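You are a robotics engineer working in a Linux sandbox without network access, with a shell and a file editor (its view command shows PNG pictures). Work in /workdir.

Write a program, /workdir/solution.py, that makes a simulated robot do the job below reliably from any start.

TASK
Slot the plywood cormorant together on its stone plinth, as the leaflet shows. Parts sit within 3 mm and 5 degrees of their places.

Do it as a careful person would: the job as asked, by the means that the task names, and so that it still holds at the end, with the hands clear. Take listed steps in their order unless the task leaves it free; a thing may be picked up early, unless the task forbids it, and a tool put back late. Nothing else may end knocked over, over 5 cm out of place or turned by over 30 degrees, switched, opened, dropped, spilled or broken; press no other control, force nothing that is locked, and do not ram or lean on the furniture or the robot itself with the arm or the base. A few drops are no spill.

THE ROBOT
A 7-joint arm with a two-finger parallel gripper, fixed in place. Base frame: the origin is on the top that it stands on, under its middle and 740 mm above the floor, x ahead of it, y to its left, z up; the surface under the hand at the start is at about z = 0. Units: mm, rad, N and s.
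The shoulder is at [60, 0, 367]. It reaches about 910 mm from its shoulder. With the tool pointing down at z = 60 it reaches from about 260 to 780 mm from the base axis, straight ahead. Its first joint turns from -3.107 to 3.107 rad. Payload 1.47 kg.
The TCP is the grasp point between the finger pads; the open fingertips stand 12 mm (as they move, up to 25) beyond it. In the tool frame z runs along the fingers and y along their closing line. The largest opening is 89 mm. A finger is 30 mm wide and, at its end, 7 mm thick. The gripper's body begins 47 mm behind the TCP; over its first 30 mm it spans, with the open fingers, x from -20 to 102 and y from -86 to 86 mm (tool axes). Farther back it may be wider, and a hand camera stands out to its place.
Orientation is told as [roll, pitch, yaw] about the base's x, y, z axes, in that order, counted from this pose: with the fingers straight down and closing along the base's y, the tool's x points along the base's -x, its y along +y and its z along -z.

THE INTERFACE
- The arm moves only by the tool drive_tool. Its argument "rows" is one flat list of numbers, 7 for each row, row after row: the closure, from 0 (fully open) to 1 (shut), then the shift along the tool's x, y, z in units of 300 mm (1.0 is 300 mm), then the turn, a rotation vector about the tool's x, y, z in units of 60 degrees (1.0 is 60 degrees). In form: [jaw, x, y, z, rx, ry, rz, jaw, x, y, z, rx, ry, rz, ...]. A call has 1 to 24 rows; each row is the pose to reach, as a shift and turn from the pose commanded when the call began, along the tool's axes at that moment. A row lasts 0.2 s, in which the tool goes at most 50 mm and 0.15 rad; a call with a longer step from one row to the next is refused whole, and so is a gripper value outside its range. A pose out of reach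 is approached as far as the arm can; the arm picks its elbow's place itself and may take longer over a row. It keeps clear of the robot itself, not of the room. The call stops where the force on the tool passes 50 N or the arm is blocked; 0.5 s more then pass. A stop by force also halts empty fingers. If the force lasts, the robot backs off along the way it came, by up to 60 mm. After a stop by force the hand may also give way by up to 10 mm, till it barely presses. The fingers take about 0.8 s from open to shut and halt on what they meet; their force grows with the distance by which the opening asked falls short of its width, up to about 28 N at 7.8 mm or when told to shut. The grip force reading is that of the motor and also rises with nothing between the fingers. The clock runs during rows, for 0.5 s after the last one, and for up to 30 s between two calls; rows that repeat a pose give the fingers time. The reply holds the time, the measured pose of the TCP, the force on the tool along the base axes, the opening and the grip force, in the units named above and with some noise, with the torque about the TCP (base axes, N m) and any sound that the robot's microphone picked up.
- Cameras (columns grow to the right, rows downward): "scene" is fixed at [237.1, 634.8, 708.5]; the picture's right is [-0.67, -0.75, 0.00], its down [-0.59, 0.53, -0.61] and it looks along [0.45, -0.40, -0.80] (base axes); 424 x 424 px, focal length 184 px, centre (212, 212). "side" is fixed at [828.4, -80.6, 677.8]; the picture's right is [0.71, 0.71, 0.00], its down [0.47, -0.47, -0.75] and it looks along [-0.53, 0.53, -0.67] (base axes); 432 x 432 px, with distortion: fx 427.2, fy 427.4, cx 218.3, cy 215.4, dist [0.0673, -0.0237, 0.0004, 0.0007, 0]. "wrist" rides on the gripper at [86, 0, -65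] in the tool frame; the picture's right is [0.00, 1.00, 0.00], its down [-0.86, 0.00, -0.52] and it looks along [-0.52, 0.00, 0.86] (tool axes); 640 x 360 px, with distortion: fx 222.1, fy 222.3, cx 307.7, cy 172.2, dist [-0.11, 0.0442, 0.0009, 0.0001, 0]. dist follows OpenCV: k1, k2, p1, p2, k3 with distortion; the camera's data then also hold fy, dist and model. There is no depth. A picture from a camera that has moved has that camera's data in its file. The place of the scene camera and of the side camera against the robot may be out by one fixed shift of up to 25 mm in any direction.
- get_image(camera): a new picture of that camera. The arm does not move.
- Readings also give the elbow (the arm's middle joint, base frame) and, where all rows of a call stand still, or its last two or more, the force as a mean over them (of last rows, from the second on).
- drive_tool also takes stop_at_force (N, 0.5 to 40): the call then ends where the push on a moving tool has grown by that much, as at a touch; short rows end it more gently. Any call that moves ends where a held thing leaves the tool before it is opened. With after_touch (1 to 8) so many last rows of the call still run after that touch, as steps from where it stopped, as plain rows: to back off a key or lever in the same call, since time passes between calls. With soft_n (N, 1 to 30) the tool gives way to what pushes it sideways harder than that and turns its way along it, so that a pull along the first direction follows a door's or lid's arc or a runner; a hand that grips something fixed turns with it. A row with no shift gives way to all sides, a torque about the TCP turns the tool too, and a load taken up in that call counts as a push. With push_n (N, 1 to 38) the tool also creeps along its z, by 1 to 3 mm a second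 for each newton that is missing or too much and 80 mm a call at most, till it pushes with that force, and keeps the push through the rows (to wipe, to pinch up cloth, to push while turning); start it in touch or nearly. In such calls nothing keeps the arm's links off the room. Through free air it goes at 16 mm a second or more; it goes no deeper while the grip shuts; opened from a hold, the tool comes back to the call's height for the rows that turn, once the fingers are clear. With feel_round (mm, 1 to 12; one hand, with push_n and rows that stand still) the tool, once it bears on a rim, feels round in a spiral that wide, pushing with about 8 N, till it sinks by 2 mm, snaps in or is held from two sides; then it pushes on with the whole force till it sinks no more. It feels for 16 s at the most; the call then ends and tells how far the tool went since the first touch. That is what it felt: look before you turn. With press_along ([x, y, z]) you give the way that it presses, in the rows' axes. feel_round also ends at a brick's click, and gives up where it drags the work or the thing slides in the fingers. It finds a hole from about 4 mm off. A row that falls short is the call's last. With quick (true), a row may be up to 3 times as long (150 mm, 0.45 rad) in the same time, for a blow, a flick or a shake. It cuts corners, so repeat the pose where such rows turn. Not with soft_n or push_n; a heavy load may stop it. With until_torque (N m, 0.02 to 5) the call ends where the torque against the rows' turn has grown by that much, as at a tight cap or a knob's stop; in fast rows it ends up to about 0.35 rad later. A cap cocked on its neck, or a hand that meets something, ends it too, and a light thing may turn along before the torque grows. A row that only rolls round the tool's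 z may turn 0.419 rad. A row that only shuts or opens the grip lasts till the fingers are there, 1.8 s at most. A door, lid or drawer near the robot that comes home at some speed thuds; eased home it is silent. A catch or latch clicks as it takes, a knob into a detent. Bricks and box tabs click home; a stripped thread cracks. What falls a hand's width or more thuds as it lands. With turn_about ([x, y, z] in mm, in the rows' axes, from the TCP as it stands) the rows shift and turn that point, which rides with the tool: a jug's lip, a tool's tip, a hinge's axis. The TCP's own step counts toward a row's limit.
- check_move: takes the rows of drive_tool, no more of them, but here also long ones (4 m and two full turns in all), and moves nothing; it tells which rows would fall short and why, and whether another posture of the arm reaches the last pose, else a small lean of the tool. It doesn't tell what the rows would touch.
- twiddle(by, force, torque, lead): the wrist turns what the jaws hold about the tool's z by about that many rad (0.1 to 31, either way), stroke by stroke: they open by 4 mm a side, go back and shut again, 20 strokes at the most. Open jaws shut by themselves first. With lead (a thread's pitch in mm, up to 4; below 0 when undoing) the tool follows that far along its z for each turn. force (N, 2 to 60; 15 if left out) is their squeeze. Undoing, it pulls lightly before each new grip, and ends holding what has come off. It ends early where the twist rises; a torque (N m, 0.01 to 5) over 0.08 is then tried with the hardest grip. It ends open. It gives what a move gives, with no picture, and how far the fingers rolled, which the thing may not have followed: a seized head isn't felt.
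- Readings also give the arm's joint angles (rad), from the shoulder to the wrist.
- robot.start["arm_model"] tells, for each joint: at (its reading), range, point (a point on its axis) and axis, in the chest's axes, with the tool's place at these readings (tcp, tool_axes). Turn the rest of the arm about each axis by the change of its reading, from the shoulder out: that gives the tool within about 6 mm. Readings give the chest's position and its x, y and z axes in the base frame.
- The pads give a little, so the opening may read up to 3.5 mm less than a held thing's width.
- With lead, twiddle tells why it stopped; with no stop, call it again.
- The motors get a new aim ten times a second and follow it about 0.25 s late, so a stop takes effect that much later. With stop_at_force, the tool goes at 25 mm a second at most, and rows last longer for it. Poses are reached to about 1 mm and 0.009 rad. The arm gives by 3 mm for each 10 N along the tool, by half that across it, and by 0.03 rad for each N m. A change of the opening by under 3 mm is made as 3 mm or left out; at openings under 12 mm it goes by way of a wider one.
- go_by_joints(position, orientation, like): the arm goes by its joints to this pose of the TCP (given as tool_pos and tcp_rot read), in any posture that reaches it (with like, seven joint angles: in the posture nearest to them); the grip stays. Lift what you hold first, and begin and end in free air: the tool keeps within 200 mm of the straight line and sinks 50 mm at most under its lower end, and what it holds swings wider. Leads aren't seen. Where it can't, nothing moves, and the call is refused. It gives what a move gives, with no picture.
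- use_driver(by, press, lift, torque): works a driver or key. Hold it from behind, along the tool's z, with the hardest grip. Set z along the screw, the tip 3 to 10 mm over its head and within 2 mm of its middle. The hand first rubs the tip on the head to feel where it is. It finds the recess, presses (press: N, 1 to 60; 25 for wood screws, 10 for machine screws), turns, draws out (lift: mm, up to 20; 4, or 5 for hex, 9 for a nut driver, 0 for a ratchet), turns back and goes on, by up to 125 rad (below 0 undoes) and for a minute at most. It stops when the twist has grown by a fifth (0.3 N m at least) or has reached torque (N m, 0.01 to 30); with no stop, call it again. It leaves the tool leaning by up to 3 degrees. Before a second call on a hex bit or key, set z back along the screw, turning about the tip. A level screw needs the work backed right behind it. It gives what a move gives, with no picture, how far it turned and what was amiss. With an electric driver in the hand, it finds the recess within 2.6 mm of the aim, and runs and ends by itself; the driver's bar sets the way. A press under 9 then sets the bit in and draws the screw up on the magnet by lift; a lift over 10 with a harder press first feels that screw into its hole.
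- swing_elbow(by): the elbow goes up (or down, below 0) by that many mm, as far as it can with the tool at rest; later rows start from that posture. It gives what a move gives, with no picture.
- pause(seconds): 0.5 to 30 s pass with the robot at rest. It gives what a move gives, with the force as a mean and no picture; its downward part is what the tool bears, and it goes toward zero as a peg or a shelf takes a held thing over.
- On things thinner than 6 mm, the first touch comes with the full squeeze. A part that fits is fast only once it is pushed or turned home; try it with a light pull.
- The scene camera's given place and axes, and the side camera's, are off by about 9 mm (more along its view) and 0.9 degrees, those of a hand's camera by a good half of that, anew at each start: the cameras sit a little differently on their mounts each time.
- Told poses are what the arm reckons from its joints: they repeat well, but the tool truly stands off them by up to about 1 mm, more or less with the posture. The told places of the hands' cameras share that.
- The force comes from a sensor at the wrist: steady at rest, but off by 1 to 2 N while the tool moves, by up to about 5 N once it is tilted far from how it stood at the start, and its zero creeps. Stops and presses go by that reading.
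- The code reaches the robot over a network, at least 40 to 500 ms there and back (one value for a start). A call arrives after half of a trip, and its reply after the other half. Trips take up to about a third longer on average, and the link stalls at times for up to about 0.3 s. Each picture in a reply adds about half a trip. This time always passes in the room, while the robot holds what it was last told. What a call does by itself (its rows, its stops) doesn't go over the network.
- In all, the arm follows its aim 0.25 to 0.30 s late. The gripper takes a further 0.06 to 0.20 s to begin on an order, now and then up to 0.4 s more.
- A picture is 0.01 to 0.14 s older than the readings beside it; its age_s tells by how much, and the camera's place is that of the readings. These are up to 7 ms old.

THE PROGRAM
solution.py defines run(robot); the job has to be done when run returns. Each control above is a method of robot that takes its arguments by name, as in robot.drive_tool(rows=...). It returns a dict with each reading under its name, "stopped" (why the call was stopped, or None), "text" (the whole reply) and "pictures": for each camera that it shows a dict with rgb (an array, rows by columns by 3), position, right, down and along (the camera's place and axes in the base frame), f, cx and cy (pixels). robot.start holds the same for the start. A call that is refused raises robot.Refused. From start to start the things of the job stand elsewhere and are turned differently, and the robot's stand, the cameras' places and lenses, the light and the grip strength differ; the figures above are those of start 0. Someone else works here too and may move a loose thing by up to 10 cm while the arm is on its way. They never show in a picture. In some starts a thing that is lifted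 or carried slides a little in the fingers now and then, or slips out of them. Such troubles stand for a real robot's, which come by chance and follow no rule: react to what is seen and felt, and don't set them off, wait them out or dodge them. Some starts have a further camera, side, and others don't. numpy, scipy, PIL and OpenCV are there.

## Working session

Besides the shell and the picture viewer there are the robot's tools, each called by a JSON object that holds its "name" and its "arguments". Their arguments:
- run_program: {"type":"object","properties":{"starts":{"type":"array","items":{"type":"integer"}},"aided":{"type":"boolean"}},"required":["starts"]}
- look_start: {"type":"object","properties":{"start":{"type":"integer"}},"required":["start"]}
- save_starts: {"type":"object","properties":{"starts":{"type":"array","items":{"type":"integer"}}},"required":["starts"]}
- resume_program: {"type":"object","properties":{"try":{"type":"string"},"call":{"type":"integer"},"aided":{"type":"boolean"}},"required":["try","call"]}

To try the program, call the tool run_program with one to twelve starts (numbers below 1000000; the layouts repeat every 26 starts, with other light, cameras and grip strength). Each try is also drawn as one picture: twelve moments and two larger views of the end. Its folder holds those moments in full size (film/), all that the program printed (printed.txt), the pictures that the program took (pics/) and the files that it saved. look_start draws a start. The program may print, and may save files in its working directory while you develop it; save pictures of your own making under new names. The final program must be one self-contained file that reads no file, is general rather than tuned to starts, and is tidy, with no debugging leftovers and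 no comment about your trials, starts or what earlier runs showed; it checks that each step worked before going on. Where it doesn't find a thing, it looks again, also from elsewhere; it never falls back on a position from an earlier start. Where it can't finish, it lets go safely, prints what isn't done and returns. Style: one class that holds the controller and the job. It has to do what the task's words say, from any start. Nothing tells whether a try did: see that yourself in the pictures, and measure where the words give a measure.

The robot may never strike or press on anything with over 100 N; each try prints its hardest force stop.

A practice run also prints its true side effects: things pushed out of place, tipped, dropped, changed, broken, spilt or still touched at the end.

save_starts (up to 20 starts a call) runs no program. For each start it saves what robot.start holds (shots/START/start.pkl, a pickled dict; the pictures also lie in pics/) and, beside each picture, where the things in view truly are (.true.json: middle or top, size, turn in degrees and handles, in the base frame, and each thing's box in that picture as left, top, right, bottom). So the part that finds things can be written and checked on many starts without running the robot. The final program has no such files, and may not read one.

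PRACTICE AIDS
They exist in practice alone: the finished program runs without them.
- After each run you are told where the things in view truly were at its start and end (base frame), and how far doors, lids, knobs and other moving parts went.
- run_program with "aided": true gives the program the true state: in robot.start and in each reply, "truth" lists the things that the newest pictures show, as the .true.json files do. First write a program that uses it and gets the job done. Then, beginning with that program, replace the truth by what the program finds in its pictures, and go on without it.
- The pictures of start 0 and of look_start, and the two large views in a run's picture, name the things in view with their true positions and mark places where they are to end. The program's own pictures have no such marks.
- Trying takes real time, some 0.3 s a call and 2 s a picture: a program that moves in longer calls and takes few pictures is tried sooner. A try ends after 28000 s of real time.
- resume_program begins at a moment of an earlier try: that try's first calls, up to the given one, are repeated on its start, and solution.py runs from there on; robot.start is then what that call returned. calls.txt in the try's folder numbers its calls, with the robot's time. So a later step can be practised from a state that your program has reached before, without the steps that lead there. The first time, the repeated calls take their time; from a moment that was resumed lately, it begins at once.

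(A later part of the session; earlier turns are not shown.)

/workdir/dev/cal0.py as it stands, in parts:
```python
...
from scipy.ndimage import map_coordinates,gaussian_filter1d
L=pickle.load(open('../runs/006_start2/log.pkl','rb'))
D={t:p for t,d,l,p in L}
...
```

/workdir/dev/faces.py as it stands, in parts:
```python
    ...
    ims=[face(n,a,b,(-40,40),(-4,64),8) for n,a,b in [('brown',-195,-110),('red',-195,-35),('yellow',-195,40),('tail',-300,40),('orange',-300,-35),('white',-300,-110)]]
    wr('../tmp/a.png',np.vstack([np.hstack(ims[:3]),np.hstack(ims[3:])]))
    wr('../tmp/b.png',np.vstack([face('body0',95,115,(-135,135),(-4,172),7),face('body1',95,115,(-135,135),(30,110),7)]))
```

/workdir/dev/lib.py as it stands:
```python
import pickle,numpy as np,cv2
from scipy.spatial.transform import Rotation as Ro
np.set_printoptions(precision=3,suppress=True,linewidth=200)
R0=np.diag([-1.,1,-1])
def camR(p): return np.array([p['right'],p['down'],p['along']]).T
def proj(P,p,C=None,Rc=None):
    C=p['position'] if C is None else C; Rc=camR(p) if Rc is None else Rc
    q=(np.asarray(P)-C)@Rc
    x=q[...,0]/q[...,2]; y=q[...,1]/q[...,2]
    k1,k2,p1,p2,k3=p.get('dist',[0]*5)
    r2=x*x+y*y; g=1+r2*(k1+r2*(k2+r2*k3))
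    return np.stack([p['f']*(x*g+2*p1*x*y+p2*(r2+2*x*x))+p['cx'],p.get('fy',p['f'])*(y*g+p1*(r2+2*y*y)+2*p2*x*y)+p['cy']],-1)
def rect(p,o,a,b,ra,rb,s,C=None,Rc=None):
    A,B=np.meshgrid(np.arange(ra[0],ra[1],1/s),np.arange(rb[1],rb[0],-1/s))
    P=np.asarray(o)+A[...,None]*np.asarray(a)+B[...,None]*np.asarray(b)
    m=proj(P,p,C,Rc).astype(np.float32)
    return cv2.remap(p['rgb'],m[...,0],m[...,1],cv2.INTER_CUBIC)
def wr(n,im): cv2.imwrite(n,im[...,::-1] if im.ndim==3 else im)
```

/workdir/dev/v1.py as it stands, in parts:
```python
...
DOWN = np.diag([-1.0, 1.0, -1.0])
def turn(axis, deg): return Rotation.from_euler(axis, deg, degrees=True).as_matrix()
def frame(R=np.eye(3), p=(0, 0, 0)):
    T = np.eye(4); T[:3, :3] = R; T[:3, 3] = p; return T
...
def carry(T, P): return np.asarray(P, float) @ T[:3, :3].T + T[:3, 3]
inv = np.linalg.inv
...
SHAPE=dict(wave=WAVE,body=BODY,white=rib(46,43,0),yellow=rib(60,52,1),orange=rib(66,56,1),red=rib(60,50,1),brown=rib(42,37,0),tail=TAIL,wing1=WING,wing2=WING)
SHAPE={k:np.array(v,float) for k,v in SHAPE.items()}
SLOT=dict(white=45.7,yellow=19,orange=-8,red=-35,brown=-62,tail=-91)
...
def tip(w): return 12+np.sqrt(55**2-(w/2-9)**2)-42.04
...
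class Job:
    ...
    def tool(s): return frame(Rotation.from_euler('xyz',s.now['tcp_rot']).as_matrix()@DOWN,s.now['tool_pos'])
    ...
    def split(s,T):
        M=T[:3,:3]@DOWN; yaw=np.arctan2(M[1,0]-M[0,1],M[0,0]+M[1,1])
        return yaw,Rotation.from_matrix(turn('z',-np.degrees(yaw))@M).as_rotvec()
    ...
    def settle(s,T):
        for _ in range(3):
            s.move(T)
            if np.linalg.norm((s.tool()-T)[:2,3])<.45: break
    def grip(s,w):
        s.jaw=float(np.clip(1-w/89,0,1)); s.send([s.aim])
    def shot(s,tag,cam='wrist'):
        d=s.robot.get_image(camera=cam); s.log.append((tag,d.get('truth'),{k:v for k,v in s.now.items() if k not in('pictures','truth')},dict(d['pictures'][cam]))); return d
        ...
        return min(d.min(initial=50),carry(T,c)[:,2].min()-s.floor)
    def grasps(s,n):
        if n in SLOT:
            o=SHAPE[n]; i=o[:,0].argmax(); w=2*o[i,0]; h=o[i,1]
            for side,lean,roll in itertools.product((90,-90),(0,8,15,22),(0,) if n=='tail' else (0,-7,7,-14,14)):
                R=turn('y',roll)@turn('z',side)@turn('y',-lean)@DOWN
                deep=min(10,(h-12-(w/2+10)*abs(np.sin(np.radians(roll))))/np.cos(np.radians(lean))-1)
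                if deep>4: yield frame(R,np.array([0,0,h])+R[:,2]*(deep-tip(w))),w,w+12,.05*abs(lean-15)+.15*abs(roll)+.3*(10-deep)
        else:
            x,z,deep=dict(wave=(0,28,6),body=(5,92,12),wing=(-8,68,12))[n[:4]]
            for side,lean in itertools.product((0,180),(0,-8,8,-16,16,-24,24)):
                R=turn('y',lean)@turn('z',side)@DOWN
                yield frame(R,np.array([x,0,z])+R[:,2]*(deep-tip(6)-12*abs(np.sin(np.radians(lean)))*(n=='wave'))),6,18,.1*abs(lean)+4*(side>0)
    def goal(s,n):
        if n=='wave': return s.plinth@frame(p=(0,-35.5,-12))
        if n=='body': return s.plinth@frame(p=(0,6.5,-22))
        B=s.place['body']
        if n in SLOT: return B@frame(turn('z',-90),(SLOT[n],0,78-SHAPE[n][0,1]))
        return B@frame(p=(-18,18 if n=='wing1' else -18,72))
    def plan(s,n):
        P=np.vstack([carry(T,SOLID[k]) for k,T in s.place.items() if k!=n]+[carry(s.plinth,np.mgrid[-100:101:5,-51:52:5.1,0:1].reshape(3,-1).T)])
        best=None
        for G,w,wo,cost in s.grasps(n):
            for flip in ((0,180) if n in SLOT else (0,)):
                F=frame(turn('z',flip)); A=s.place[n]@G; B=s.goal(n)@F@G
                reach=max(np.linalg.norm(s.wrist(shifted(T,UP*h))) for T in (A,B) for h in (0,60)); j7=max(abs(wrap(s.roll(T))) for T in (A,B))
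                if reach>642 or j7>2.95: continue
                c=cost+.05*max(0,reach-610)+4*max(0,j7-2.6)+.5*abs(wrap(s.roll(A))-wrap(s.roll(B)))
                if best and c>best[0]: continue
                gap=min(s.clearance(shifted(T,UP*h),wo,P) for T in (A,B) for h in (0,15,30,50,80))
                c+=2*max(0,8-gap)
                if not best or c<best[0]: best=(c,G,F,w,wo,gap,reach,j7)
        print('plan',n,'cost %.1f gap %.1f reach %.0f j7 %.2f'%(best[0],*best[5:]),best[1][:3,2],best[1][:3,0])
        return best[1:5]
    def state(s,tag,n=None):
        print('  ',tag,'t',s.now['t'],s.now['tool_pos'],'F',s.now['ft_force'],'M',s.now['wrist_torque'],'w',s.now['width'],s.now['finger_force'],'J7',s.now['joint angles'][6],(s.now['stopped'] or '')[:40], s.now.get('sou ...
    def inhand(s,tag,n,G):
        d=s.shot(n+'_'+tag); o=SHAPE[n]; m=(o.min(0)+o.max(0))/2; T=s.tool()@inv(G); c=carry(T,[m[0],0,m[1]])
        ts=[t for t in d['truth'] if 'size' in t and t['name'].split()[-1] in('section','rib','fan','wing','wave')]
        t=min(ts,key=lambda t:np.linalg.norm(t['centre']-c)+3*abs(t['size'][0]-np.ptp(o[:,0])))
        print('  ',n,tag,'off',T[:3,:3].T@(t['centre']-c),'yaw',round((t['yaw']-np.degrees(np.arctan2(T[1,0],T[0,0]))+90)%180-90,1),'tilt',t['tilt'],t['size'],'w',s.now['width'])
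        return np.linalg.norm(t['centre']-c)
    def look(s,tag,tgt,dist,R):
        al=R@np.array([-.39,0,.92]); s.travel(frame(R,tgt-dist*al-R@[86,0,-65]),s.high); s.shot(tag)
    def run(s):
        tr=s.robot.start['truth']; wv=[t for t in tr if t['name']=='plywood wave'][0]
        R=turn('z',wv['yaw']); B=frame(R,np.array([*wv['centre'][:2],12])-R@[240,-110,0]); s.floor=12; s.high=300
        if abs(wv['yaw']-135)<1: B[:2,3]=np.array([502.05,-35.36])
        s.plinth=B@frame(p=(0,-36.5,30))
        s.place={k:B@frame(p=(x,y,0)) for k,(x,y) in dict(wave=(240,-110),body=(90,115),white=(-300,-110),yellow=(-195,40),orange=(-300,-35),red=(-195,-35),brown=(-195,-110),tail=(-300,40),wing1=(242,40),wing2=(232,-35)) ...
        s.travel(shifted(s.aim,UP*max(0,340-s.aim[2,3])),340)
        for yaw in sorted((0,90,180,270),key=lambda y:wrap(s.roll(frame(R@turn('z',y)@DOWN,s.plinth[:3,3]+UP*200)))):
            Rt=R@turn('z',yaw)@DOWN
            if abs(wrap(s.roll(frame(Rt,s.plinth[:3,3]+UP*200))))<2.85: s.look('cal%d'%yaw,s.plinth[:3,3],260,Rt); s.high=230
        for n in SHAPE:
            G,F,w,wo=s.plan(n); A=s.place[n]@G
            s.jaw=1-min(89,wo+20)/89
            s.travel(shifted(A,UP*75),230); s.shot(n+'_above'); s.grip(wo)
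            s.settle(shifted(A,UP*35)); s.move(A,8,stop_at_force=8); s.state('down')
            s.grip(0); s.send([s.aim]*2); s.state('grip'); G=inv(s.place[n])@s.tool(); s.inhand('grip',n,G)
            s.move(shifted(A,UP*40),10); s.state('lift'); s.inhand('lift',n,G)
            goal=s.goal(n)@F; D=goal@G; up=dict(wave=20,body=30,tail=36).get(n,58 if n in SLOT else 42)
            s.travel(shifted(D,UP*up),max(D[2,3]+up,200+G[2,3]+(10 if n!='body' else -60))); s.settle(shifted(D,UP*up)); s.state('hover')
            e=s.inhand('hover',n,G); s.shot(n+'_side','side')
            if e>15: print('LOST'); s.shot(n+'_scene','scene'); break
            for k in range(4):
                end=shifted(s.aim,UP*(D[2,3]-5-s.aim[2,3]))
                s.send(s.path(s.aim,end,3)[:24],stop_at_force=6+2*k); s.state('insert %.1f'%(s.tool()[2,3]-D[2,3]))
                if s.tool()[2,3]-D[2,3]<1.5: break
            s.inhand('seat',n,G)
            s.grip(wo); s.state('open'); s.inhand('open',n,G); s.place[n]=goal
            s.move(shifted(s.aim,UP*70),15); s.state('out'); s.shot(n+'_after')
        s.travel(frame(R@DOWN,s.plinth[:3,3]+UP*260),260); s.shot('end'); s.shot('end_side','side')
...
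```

```bash
cd /workdir; cat runs/008_start0/printed.txt | cut -c1-170 | head -70
```

```text
plan wave cost 2.2 gap 9.1 reach 619 j7 2.43 [ 0.28  0.   -0.96] [-0.96  0.   -0.28]
   down t 25.3 [489.7, 604.0, 61.2] F [0.7, 0.0, -0.2] M [0.0, 0.11, 0.04] w 18.0 0.1 J7 2.009  
   grip t 27.7 [489.7, 604.0, 61.2] F [0.7, 0.0, 0.0] M [0.0, 0.1, 0.03] w 6.1 27.5 J7 2.009  
   wave grip off [0. 0. 0.] yaw 0.0 tilt 0 [150.0, 6.0, 36.0] w 6.1
   lift t 29.8 [489.7, 603.9, 101.4] F [0.4, 0.2, -0.3] M [-0.02, 0.07, 0.03] w 6.1 27.7 J7 2.019  
   wave lift off [ 0.1  0.  -0.2] yaw 0.0 tilt 0 [150.0, 6.0, 36.0] w 6.1
   hover t 34.9 [452.1, 364.0, 99.1] F [0.7, -0.1, -0.5] M [0.02, 0.1, 0.04] w 6.1 28.0 J7 1.347  
   wave hover off [ 0.  -0.6  0.1] yaw 0.0 tilt 0 [150.0, 6.0, 36.0] w 6.1
   insert 10.7 t 37.5 [451.8, 364.8, 89.9] F [-0.1, 0.0, 0.0] M [-0.05, 0.12, 0.0] w 6.1 27.8 J7 1.337 stopped in row 6: the force on the tool  
   insert 4.9 t 39.2 [452.3, 363.1, 84.1] F [0.1, -0.3, 0.4] M [-0.07, 0.12, 0.03] w 6.1 26.9 J7 1.325 stopped in row 5: the force on the tool  
   insert 1.8 t 40.9 [451.7, 364.2, 81.0] F [0.1, -0.3, 0.9] M [-0.08, 0.08, -0.02] w 6.1 27.8 J7 1.318 stopped in row 4: the force on the tool  
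   insert 1.8 t 42.4 [451.9, 364.2, 81.0] F [0.3, -0.5, 0.6] M [0.0, 0.11, -0.06] w 6.1 27.6 J7 1.318 stopped in row 3: the force on the tool  
   wave seat off [-0.29  0.16  0.18] yaw -0.1 tilt 1 [150.0, 6.0, 36.0] w 6.1
   open t 43.9 [451.8, 364.2, 80.9] F [0.6, 0.1, -0.1] M [-0.01, 0.1, 0.04] w 18.0 0.0 J7 1.318  
   wave open off [-0.29  0.06  0.28] yaw -0.1 tilt 0 [150.0, 6.0, 36.0] w 18.0
   out t 46.1 [452.2, 364.3, 151.0] F [0.6, -0.2, -0.3] M [0.03, 0.09, 0.03] w 18.0 0.1 J7 1.433  
plan body cost 0.7 gap 40.8 reach 442 j7 2.73 [ 0.  0. -1.] [-1.  0.  0.]
   down t 54.1 [265.0, 464.8, 115.9] F [-0.1, 0.1, 0.0] M [-0.02, 0.0, 0.02] w 18.0 0.1 J7 2.229  
   grip t 56.5 [265.0, 464.9, 116.1] F [-0.3, 0.0, 0.1] M [0.0, 0.01, 0.02] w 6.1 27.5 J7 2.229  
   body grip off [-0.75 -0.   -0.15] yaw 0.0 tilt 0 [253.0, 6.0, 166.0] w 6.1
   lift t 58.8 [264.5, 465.5, 156.8] F [0.2, 0.1, -1.0] M [-0.03, 0.04, 0.01] w 6.1 27.7 J7 2.286  
   body lift off [-0.31 -0.5   0.15] yaw -0.0 tilt 0 [253.0, 6.0, 166.0] w 6.1
   hover t 63.0 [410.1, 374.8, 153.9] F [0.1, 0.1, -0.7] M [-0.03, 0.02, 0.02] w 6.1 27.8 J7 1.929  
   body hover off [-0.67 -0.94  0.05] yaw -0.1 tilt 0 [253.0, 6.0, 166.0] w 6.1
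   insert 4.0 t 66.7 [410.2, 375.5, 128.1] F [-0.6, -0.1, 0.1] M [-0.06, 0.05, 0.02] w 6.1 27.4 J7 1.901 stopped in row 12: the force on the tool 
   insert 4.0 t 68.0 [410.3, 375.5, 128.1] F [-0.5, -0.1, 0.2] M [-0.05, 0.1, 0.02] w 6.1 27.0 J7 1.901 stopped in row 3: the force on the tool  
   insert 4.1 t 69.3 [410.5, 375.5, 128.2] F [-0.5, 0.1, 0.0] M [-0.01, 0.11, 0.02] w 6.1 27.2 J7 1.902 stopped in row 3: the force on the tool  
   insert 4.1 t 70.8 [410.5, 375.4, 128.2] F [-1.0, 0.3, 0.5] M [-0.04, 0.04, 0.02] w 6.1 27.2 J7 1.902 stopped in row 4: the force on the tool  
   body seat off [-0.27 -0.58 -0.25] yaw -0.1 tilt 0 [253.0, 6.0, 166.0] w 6.1
   open t 72.3 [410.4, 375.4, 128.1] F [-0.1, 0.2, -0.3] M [-0.04, 0.0, 0.02] w 18.0 0.0 J7 1.902  
   body open off [-1.27  0.32 -0.15] yaw -0.1 tilt 0 [253.0, 6.0, 166.0] w 18.0
   out t 74.6 [409.7, 375.6, 198.0] F [0.0, 0.0, -0.2] M [-0.01, 0.0, 0.02] w 18.0 0.1 J7 2.0  
plan white cost 1.1 gap 11.3 reach 433 j7 2.33 [ 0.    0.26 -0.97] [-0.   -0.97 -0.26]
   down t 85.8 [493.1, 70.2, 47.4] F [-0.2, 0.3, 0.2] M [-0.05, -0.03, 0.03] w 57.6 0.0 J7 -0.33  
   grip t 88.8 [494.2, 69.9, 49.4] F [-0.2, -1.1, 4.1] M [0.1, -0.07, 0.0] w 46.1 27.9 J7 -0.326  
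   white grip off [-0.   -0.   -0.61] yaw 0.0 tilt 0 [46.0, 6.0, 43.0] w 46.1
   lift t 91.0 [492.7, 69.9, 87.3] F [-0.3, 0.2, 0.2] M [-0.04, -0.05, 0.02] w 46.1 27.6 J7 -0.291  
   white lift off [0.02 0.45 0.48] yaw -0.0 tilt 3 [46.0, 6.0, 43.0] w 46.1
   hover t 97.2 [409.9, 411.7, 172.3] F [0.0, -0.1, 0.0] M [0.0, 0.01, 0.02] w 46.1 28.1 J7 1.737  
   white hover off [ 0.01  1.13 -0.5 ] yaw 0.1 tilt 4 [46.0, 6.0, 43.0] w 46.1
   insert 4.6 t 102.9 [410.2, 412.7, 118.5] F [0.5, 0.4, 1.2] M [0.02, 0.09, 0.03] w 46.1 28.0 J7 1.621 stopped in row 22: the force on the tool 
   insert 4.5 t 104.5 [410.5, 412.5, 118.4] F [0.6, 0.8, 1.8] M [0.09, 0.11, 0.04] w 46.1 27.9 J7 1.607 stopped in row 4: the force on the tool  
   insert 3.9 t 106.1 [411.1, 414.7, 117.8] F [0.2, 0.1, 1.5] M [0.06, 0.09, 0.03] w 46.1 27.9 J7 1.613 stopped in row 4: the force on the tool  
   insert 3.3 t 107.7 [411.3, 415.2, 117.2] F [0.1, 0.2, 1.7] M [0.05, 0.07, 0.03] w 46.1 28.3 J7 1.614 stopped in row 3: the force on the tool  
   white seat off [0.58 1.43 0.53] yaw -0.1 tilt 5 [46.0, 6.0, 43.0] w 46.1
   open t 109.2 [411.0, 414.4, 116.7] F [0.2, -0.3, -0.6] M [0.06, 0.02, 0.02] w 57.6 0.1 J7 1.613  
   white open off [0.88 2.24 1.02] yaw -0.1 tilt 4 [46.0, 6.0, 43.0] w 57.6
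   out t 111.4 [411.0, 414.4, 186.5] F [0.0, -0.3, -0.1] M [0.04, 0.0, 0.01] w 57.6 0.1 J7 1.772  
plan yellow cost 0.9 gap 13.2 reach 402 j7 2.29 [ 0.    0.26 -0.97] [-0.   -0.97 -0.26]
   down t 123.6 [343.2, 174.8, 46.3] F [-0.3, 0.1, 0.0] M [-0.02, -0.03, 0.01] w 71.6 0.1 J7 -0.159  
   grip t 126.6 [343.0, 174.8, 47.1] F [1.2, -0.2, 3.1] M [-0.03, -0.1, 0.03] w 59.8 27.9 J7 -0.154  
   yellow grip off [-0.   -0.   -0.08] yaw 0.0 tilt 0 [60.0, 6.0, 52.0] w 59.8
   lift t 128.8 [342.8, 174.9, 86.0] F [-0.5, 0.0, -0.5] M [-0.01, -0.06, 0.01] w 59.8 28.0 J7 -0.038  
   yellow lift off [-0.03  0.73 -0.01] yaw -0.1 tilt 1 [60.0, 6.0, 52.0] w 59.8
   hover t 136.2 [409.6, 386.4, 165.1] F [0.4, -0.3, -0.3] M [0.04, 0.06, 0.02] w 59.8 27.7 J7 1.705  
   yellow hover off [ 0.2   0.6  -0.08] yaw 0.0 tilt 1 [60.0, 6.0, 52.0] w 59.8
   insert 55.9 t 138.1 [409.8, 386.7, 163.0] F [0.2, -0.2, -0.4] M [0.04, 0.04, 0.02] w 59.8 28.0 J7 1.702 stopped in row 3: the force on the tool  
   insert 30.1 t 141.2 [410.0, 386.8, 137.2] F [0.5, 0.1, -1.1] M [0.0, 0.05, 0.03] w 59.8 27.5 J7 1.641 stopped in row 12: the force on the tool 
   insert 26.8 t 143.0 [412.3, 387.6, 133.9] F [0.2, -1.2, -0.8] M [0.01, 0.06, 0.04] w 59.8 27.5 J7 1.62 stopped in row 5: the force on the tool  
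   insert 22.5 t 144.8 [412.5, 388.9, 129.6] F [0.1, -0.4, -1.5] M [-0.04, 0.07, 0.01] w 59.8 27.2 J7 1.613 stopped in row 5: the force on the tool  
   yellow seat off [ 0.3  -1.91  8.41] yaw 1.0 tilt 38 [60.0, 6.0, 52.0] w 59.8
   open t 146.5 [412.1, 388.6, 130.3] F [0.3, -0.1, -0.5] M [0.03, 0.06, 0.03] w 72.0 0.3 J7 1.614  
   yellow open off [-2.32 -2.64  4.73] yaw 0.1 tilt 23 [60.0, 6.0, 52.0] w 72.0
   out t 148.8 [412.4, 388.1, 200.6] F [0.4, 0.1, -0.3] M [-0.01, 0.06, 0.03] w 72.0 0.1 J7 1.801  
plan orange cost 1.0 gap 11.9 reach 385 j7 2.25 [ 0.    0.26 -0.97] [-0.   -0.97 -0.26]
   down t 158.5 [416.9, 69.7, 48.5] F [-0.7, -0.1, 0.0] M [0.01, -0.09, 0.01] w 78.1 0.0 J7 -0.349  
   grip t 161.5 [416.8, 69.8, 48.6] F [-0.3, -0.3, -0.1] M [0.04, -0.03, 0.01] w 65.5 27.8 J7 -0.351  
   orange grip off [ 0.   -0.   -0.07] yaw 0.0 tilt 0 [66.0, 6.0, 56.0] w 65.5
   lift t 163.6 [416.8, 69.8, 88.4] F [-0.3, -0.1, 0.0] M [0.0, -0.05, 0.01] w 65.5 27.7 J7 -0.279  
   orange lift off [-0.02  0.03  0.14] yaw 0.0 tilt 0 [66.0, 6.0, 56.0] w 65.5
```

```bash
cd /workdir/dev; cat >> lib.py <<'E'
def sheet(run,tags,out='../tmp/a.png',cols=3,g=.7,crop=None,s=1):
    import glob
    L=pickle.load(open(glob.glob(f'../runs/{run}_*')[0]+'/log.pkl','rb')); D={l[0]:l[-1] for l in L}
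    ims=[]
    for t in tags:
        im=(255*(D[t]['rgb']/255.)**g).astype(np.uint8)
        if im.shape[1]==640: im=im[::-1,::-1]
        else: im=cv2.resize(im[100:343],(640,360),interpolation=cv2.INTER_CUBIC)
        if crop: im=im[crop[1]:crop[3],crop[0]:crop[2]]
        im=cv2.resize(im,None,fx=s,fy=s,interpolation=cv2.INTER_CUBIC); cv2.putText(im,t,(2,14),0,.5,(255,255,0),1); ims.append(im)
    while len(ims)%cols: ims.append(ims[0]*0)
    wr(out,np.vstack([np.hstack(ims[i:i+cols]) for i in range(0,len(ims),cols)]))
E
python3 -c "
from lib import *
sheet('008',['wave_grip','wave_hover','body_hover','white_grip','white_hover','yellow_hover','yellow_seat','orange_hover','orange_after','red_above','red_grip','red_lift'],crop=(160,0,480,300),s=1.4,cols=4)
"
```

```text
(no output)
```

View /workdir/tmp/a.png

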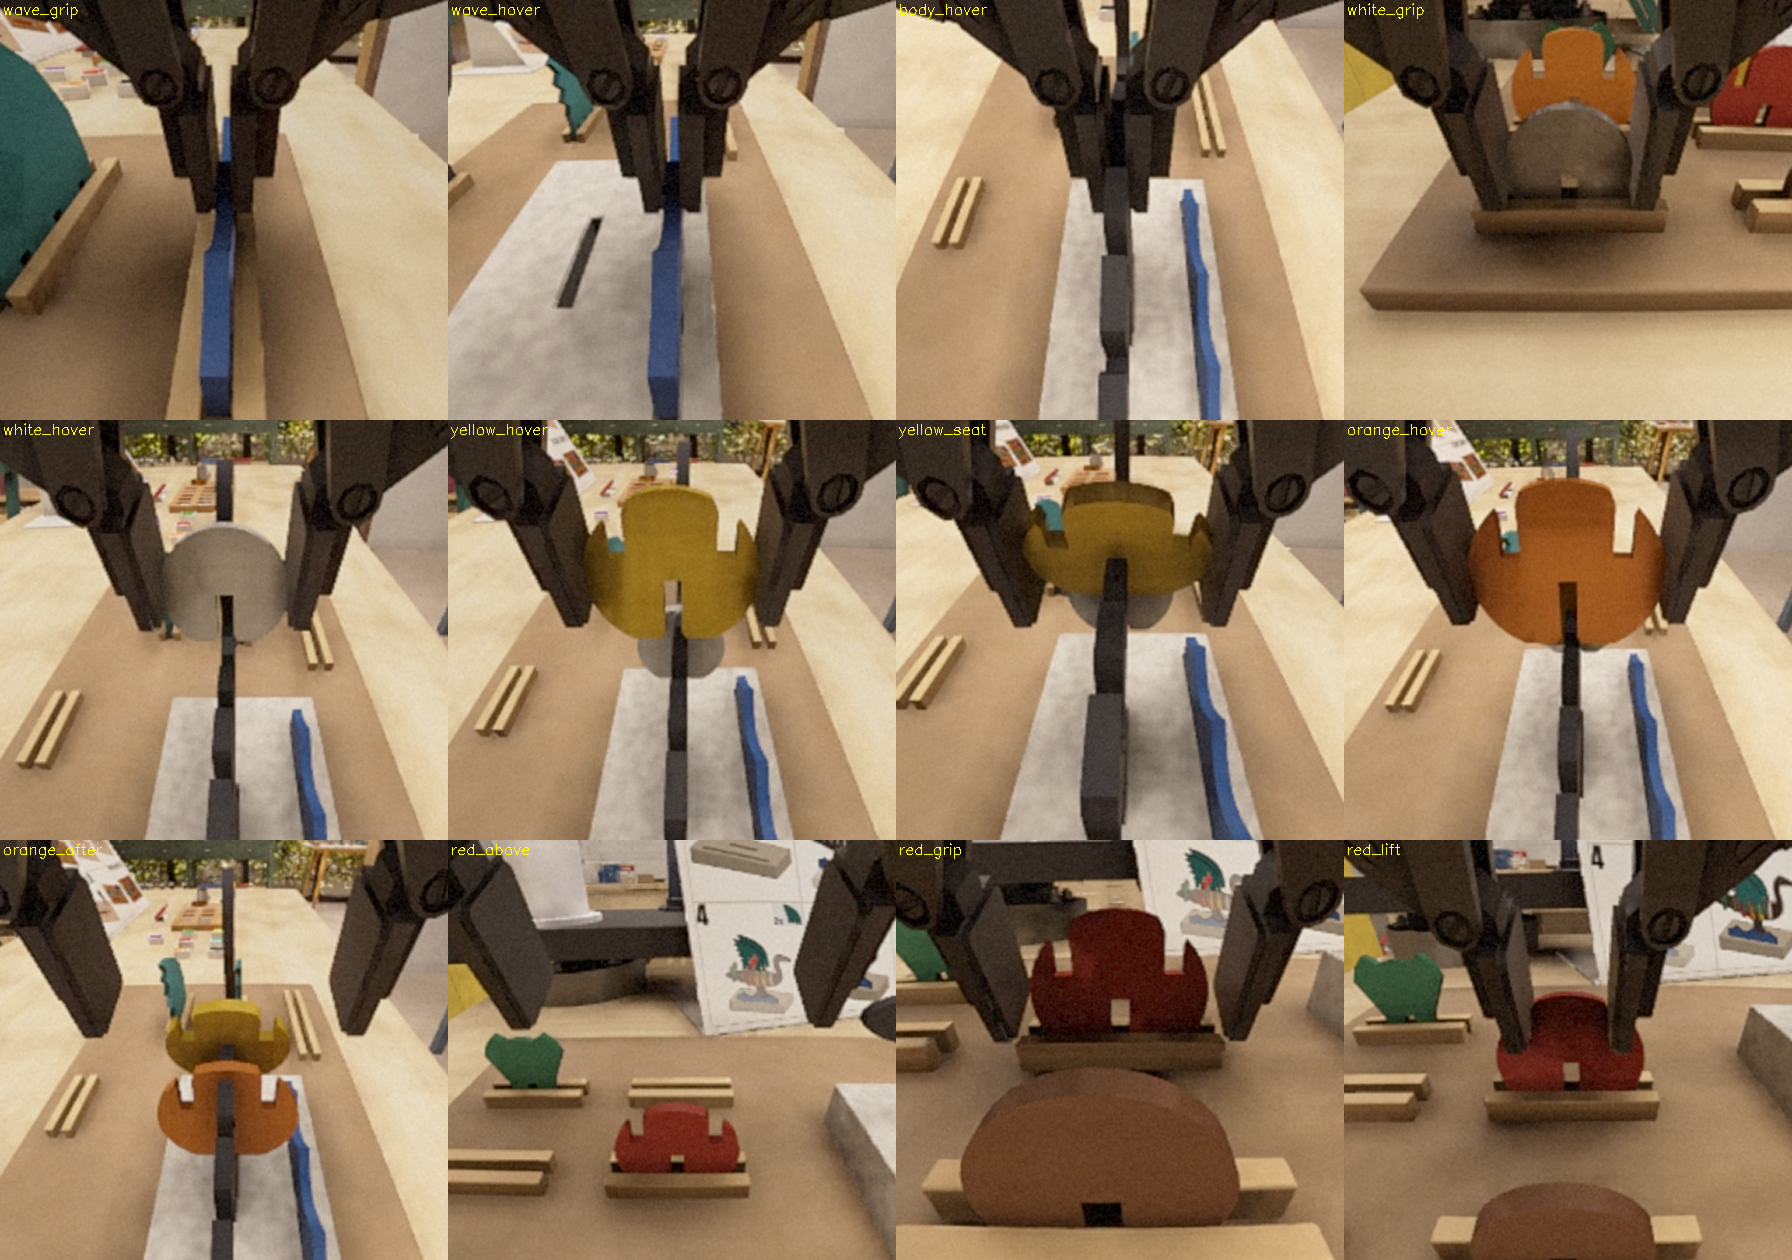

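```bash
cd /workdir; grep -c truth runs/004_start2/printed.txt; grep "^{'stopped'" runs/004_start2/printed.txt | cut -c400-900
python3 - <<'E'
s=open('dev/v1.py').read()
a=s.index('    def grasps(s,n):'); b=s.index('    def plan(s,n):')
s=s[:a]+'''    def grasps(s,n):
        if n in SLOT and n!='tail':
            h=SHAPE[n][0,1]
            for side,lean in itertools.product((0,180),(10,16,22,28,34)):
                R=turn('y',lean)@turn('z',side)@DOWN; a=np.radians(lean)
                z=max(h-4,13.5+15*np.sin(a))
                p=np.array([5.5+15*np.cos(a),0,z])-R[:,2]*tip(6)
                for m in (0,180):
                    yield frame(turn('z',m))@frame(R,p),6,16,.1*abs(lean-14)+3*(side>0)
        else:
            x,z,deep=dict(wave=(0,28,6),body=(5,92,12),wing=(-8,68,12),tail=(0,42,8))[n[:4]]
            for side,lean in itertools.product((0,180),(0,-8,8,-16,16,-24,24)):
                R=turn('y',lean)@turn('z',side)@DOWN
                yield frame(R,np.array([x,0,z])+R[:,2]*(deep-tip(6)-12*abs(np.sin(np.radians(lean)))*(n in('wave','tail')))),6,16,.1*abs(lean)+4*(side>0 and n!='tail')
    def goal(s,n):
        if n=='wave': return s.plinth@frame(p=(0,-35.5,-10))
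        if n=='body': return s.plinth@frame(p=(0,6.5,-18))
        B=s.place['body']
        if n in SLOT: return B@frame(turn('z',-90),(SLOT[n],0,78-SHAPE[n][0,1]))
        return B@frame(p=(-18,18 if n=='wing1' else -18,72))
'''+s[b:]
a=s.index('    def inhand'); b=s.index('    def look')
s=s[:a]+'''    def inhand(s,tag,n,G,shot=False):
        d=s.shot(n+'_'+tag) if shot else s.now
        o=SHAPE[n]; m=(o.min(0)+o.max(0))/2; T=s.tool()@inv(G); c=carry(T,[m[0],0,m[1]])
        ts=[t for t in d.get('truth',[]) if 'size' in t and t['name'].split()[-1] in('section','rib','fan','wing','wave')]
        if not ts: print('   no truth'); return 0
        t=min(ts,key=lambda t:np.linalg.norm(t['centre']-c)+3*abs(t['size'][0]-np.ptp(o[:,0])))
        print('  ',n,tag,'off',T[:3,:3].T@(t['centre']-c),'yaw',round((t['yaw']-np.degrees(np.arctan2(T[1,0],T[0,0]))+90)%180-90,1),'tilt',t['tilt'],t['size'],'w',s.now['width'])
        return np.linalg.norm(t['centre']-c)
'''+s[b:]
s=s.replace("s.inhand('grip',n,G)","s.inhand('grip',n,G,1)").replace("e=s.inhand('hover',n,G); s.shot(n+'_side','side')","e=s.inhand('hover',n,G,1)")
s=s.replace("up=dict(wave=20,body=30,tail=36).get(n,58 if n in SLOT else 42)","up=dict(wave=16,body=24,tail=34).get(n,SHAPE[n][0,1]+32 if n in SLOT else 40)")
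s=s.replace("s.jaw=1-min(89,wo+20)/89","s.jaw=1-wo/89").replace("; s.grip(wo)\n            s.settle","\n            s.settle")
s=s.replace("stop_at_force=6+2*k","stop_at_force=12+2*k").replace("range(4):\n                end","range(3):\n                end").replace("D[2,3]-5-","D[2,3]-2-").replace("s.state('down')","pass").replace("s.state('lift'); ","").replace("s.state('open'); ","").replace("s.state('out'); ","")
open('dev/v1.py','w').write(s)
E
cp dev/v1.py solution.py
```

```text
2
hest axes': [[1.0, 0.0, 0.0], [0.0, 1.0, 0.0], [0.0, 0.0, 1.0]], 'truth': [{'name': 'cormorant body section', 'centre': [265.0, 465.0, 95.0], 'size': [253.0, 6.0, 166.0], 'yaw': 90.0, 'tilt': 0, 'foot_top_z': [12.0, 179.0]}, {'name': 'plywood rib', 'centre': [490.0, 175.0, 31.0], 'size': [42.0, 6.0, 37.0], 'yaw': 90.0, 'tilt': 0, 'foot_top_z': [12.0, 49.0]}, {'name': 'plywood rib', 'centre': [415.0, 175.0, 37.0], 'size': [60.0, 6.0, 50.0], 'yaw': 90.0, 'tilt': 0, 'foot_top_z': [12.0, 62.0]}, {'na
```

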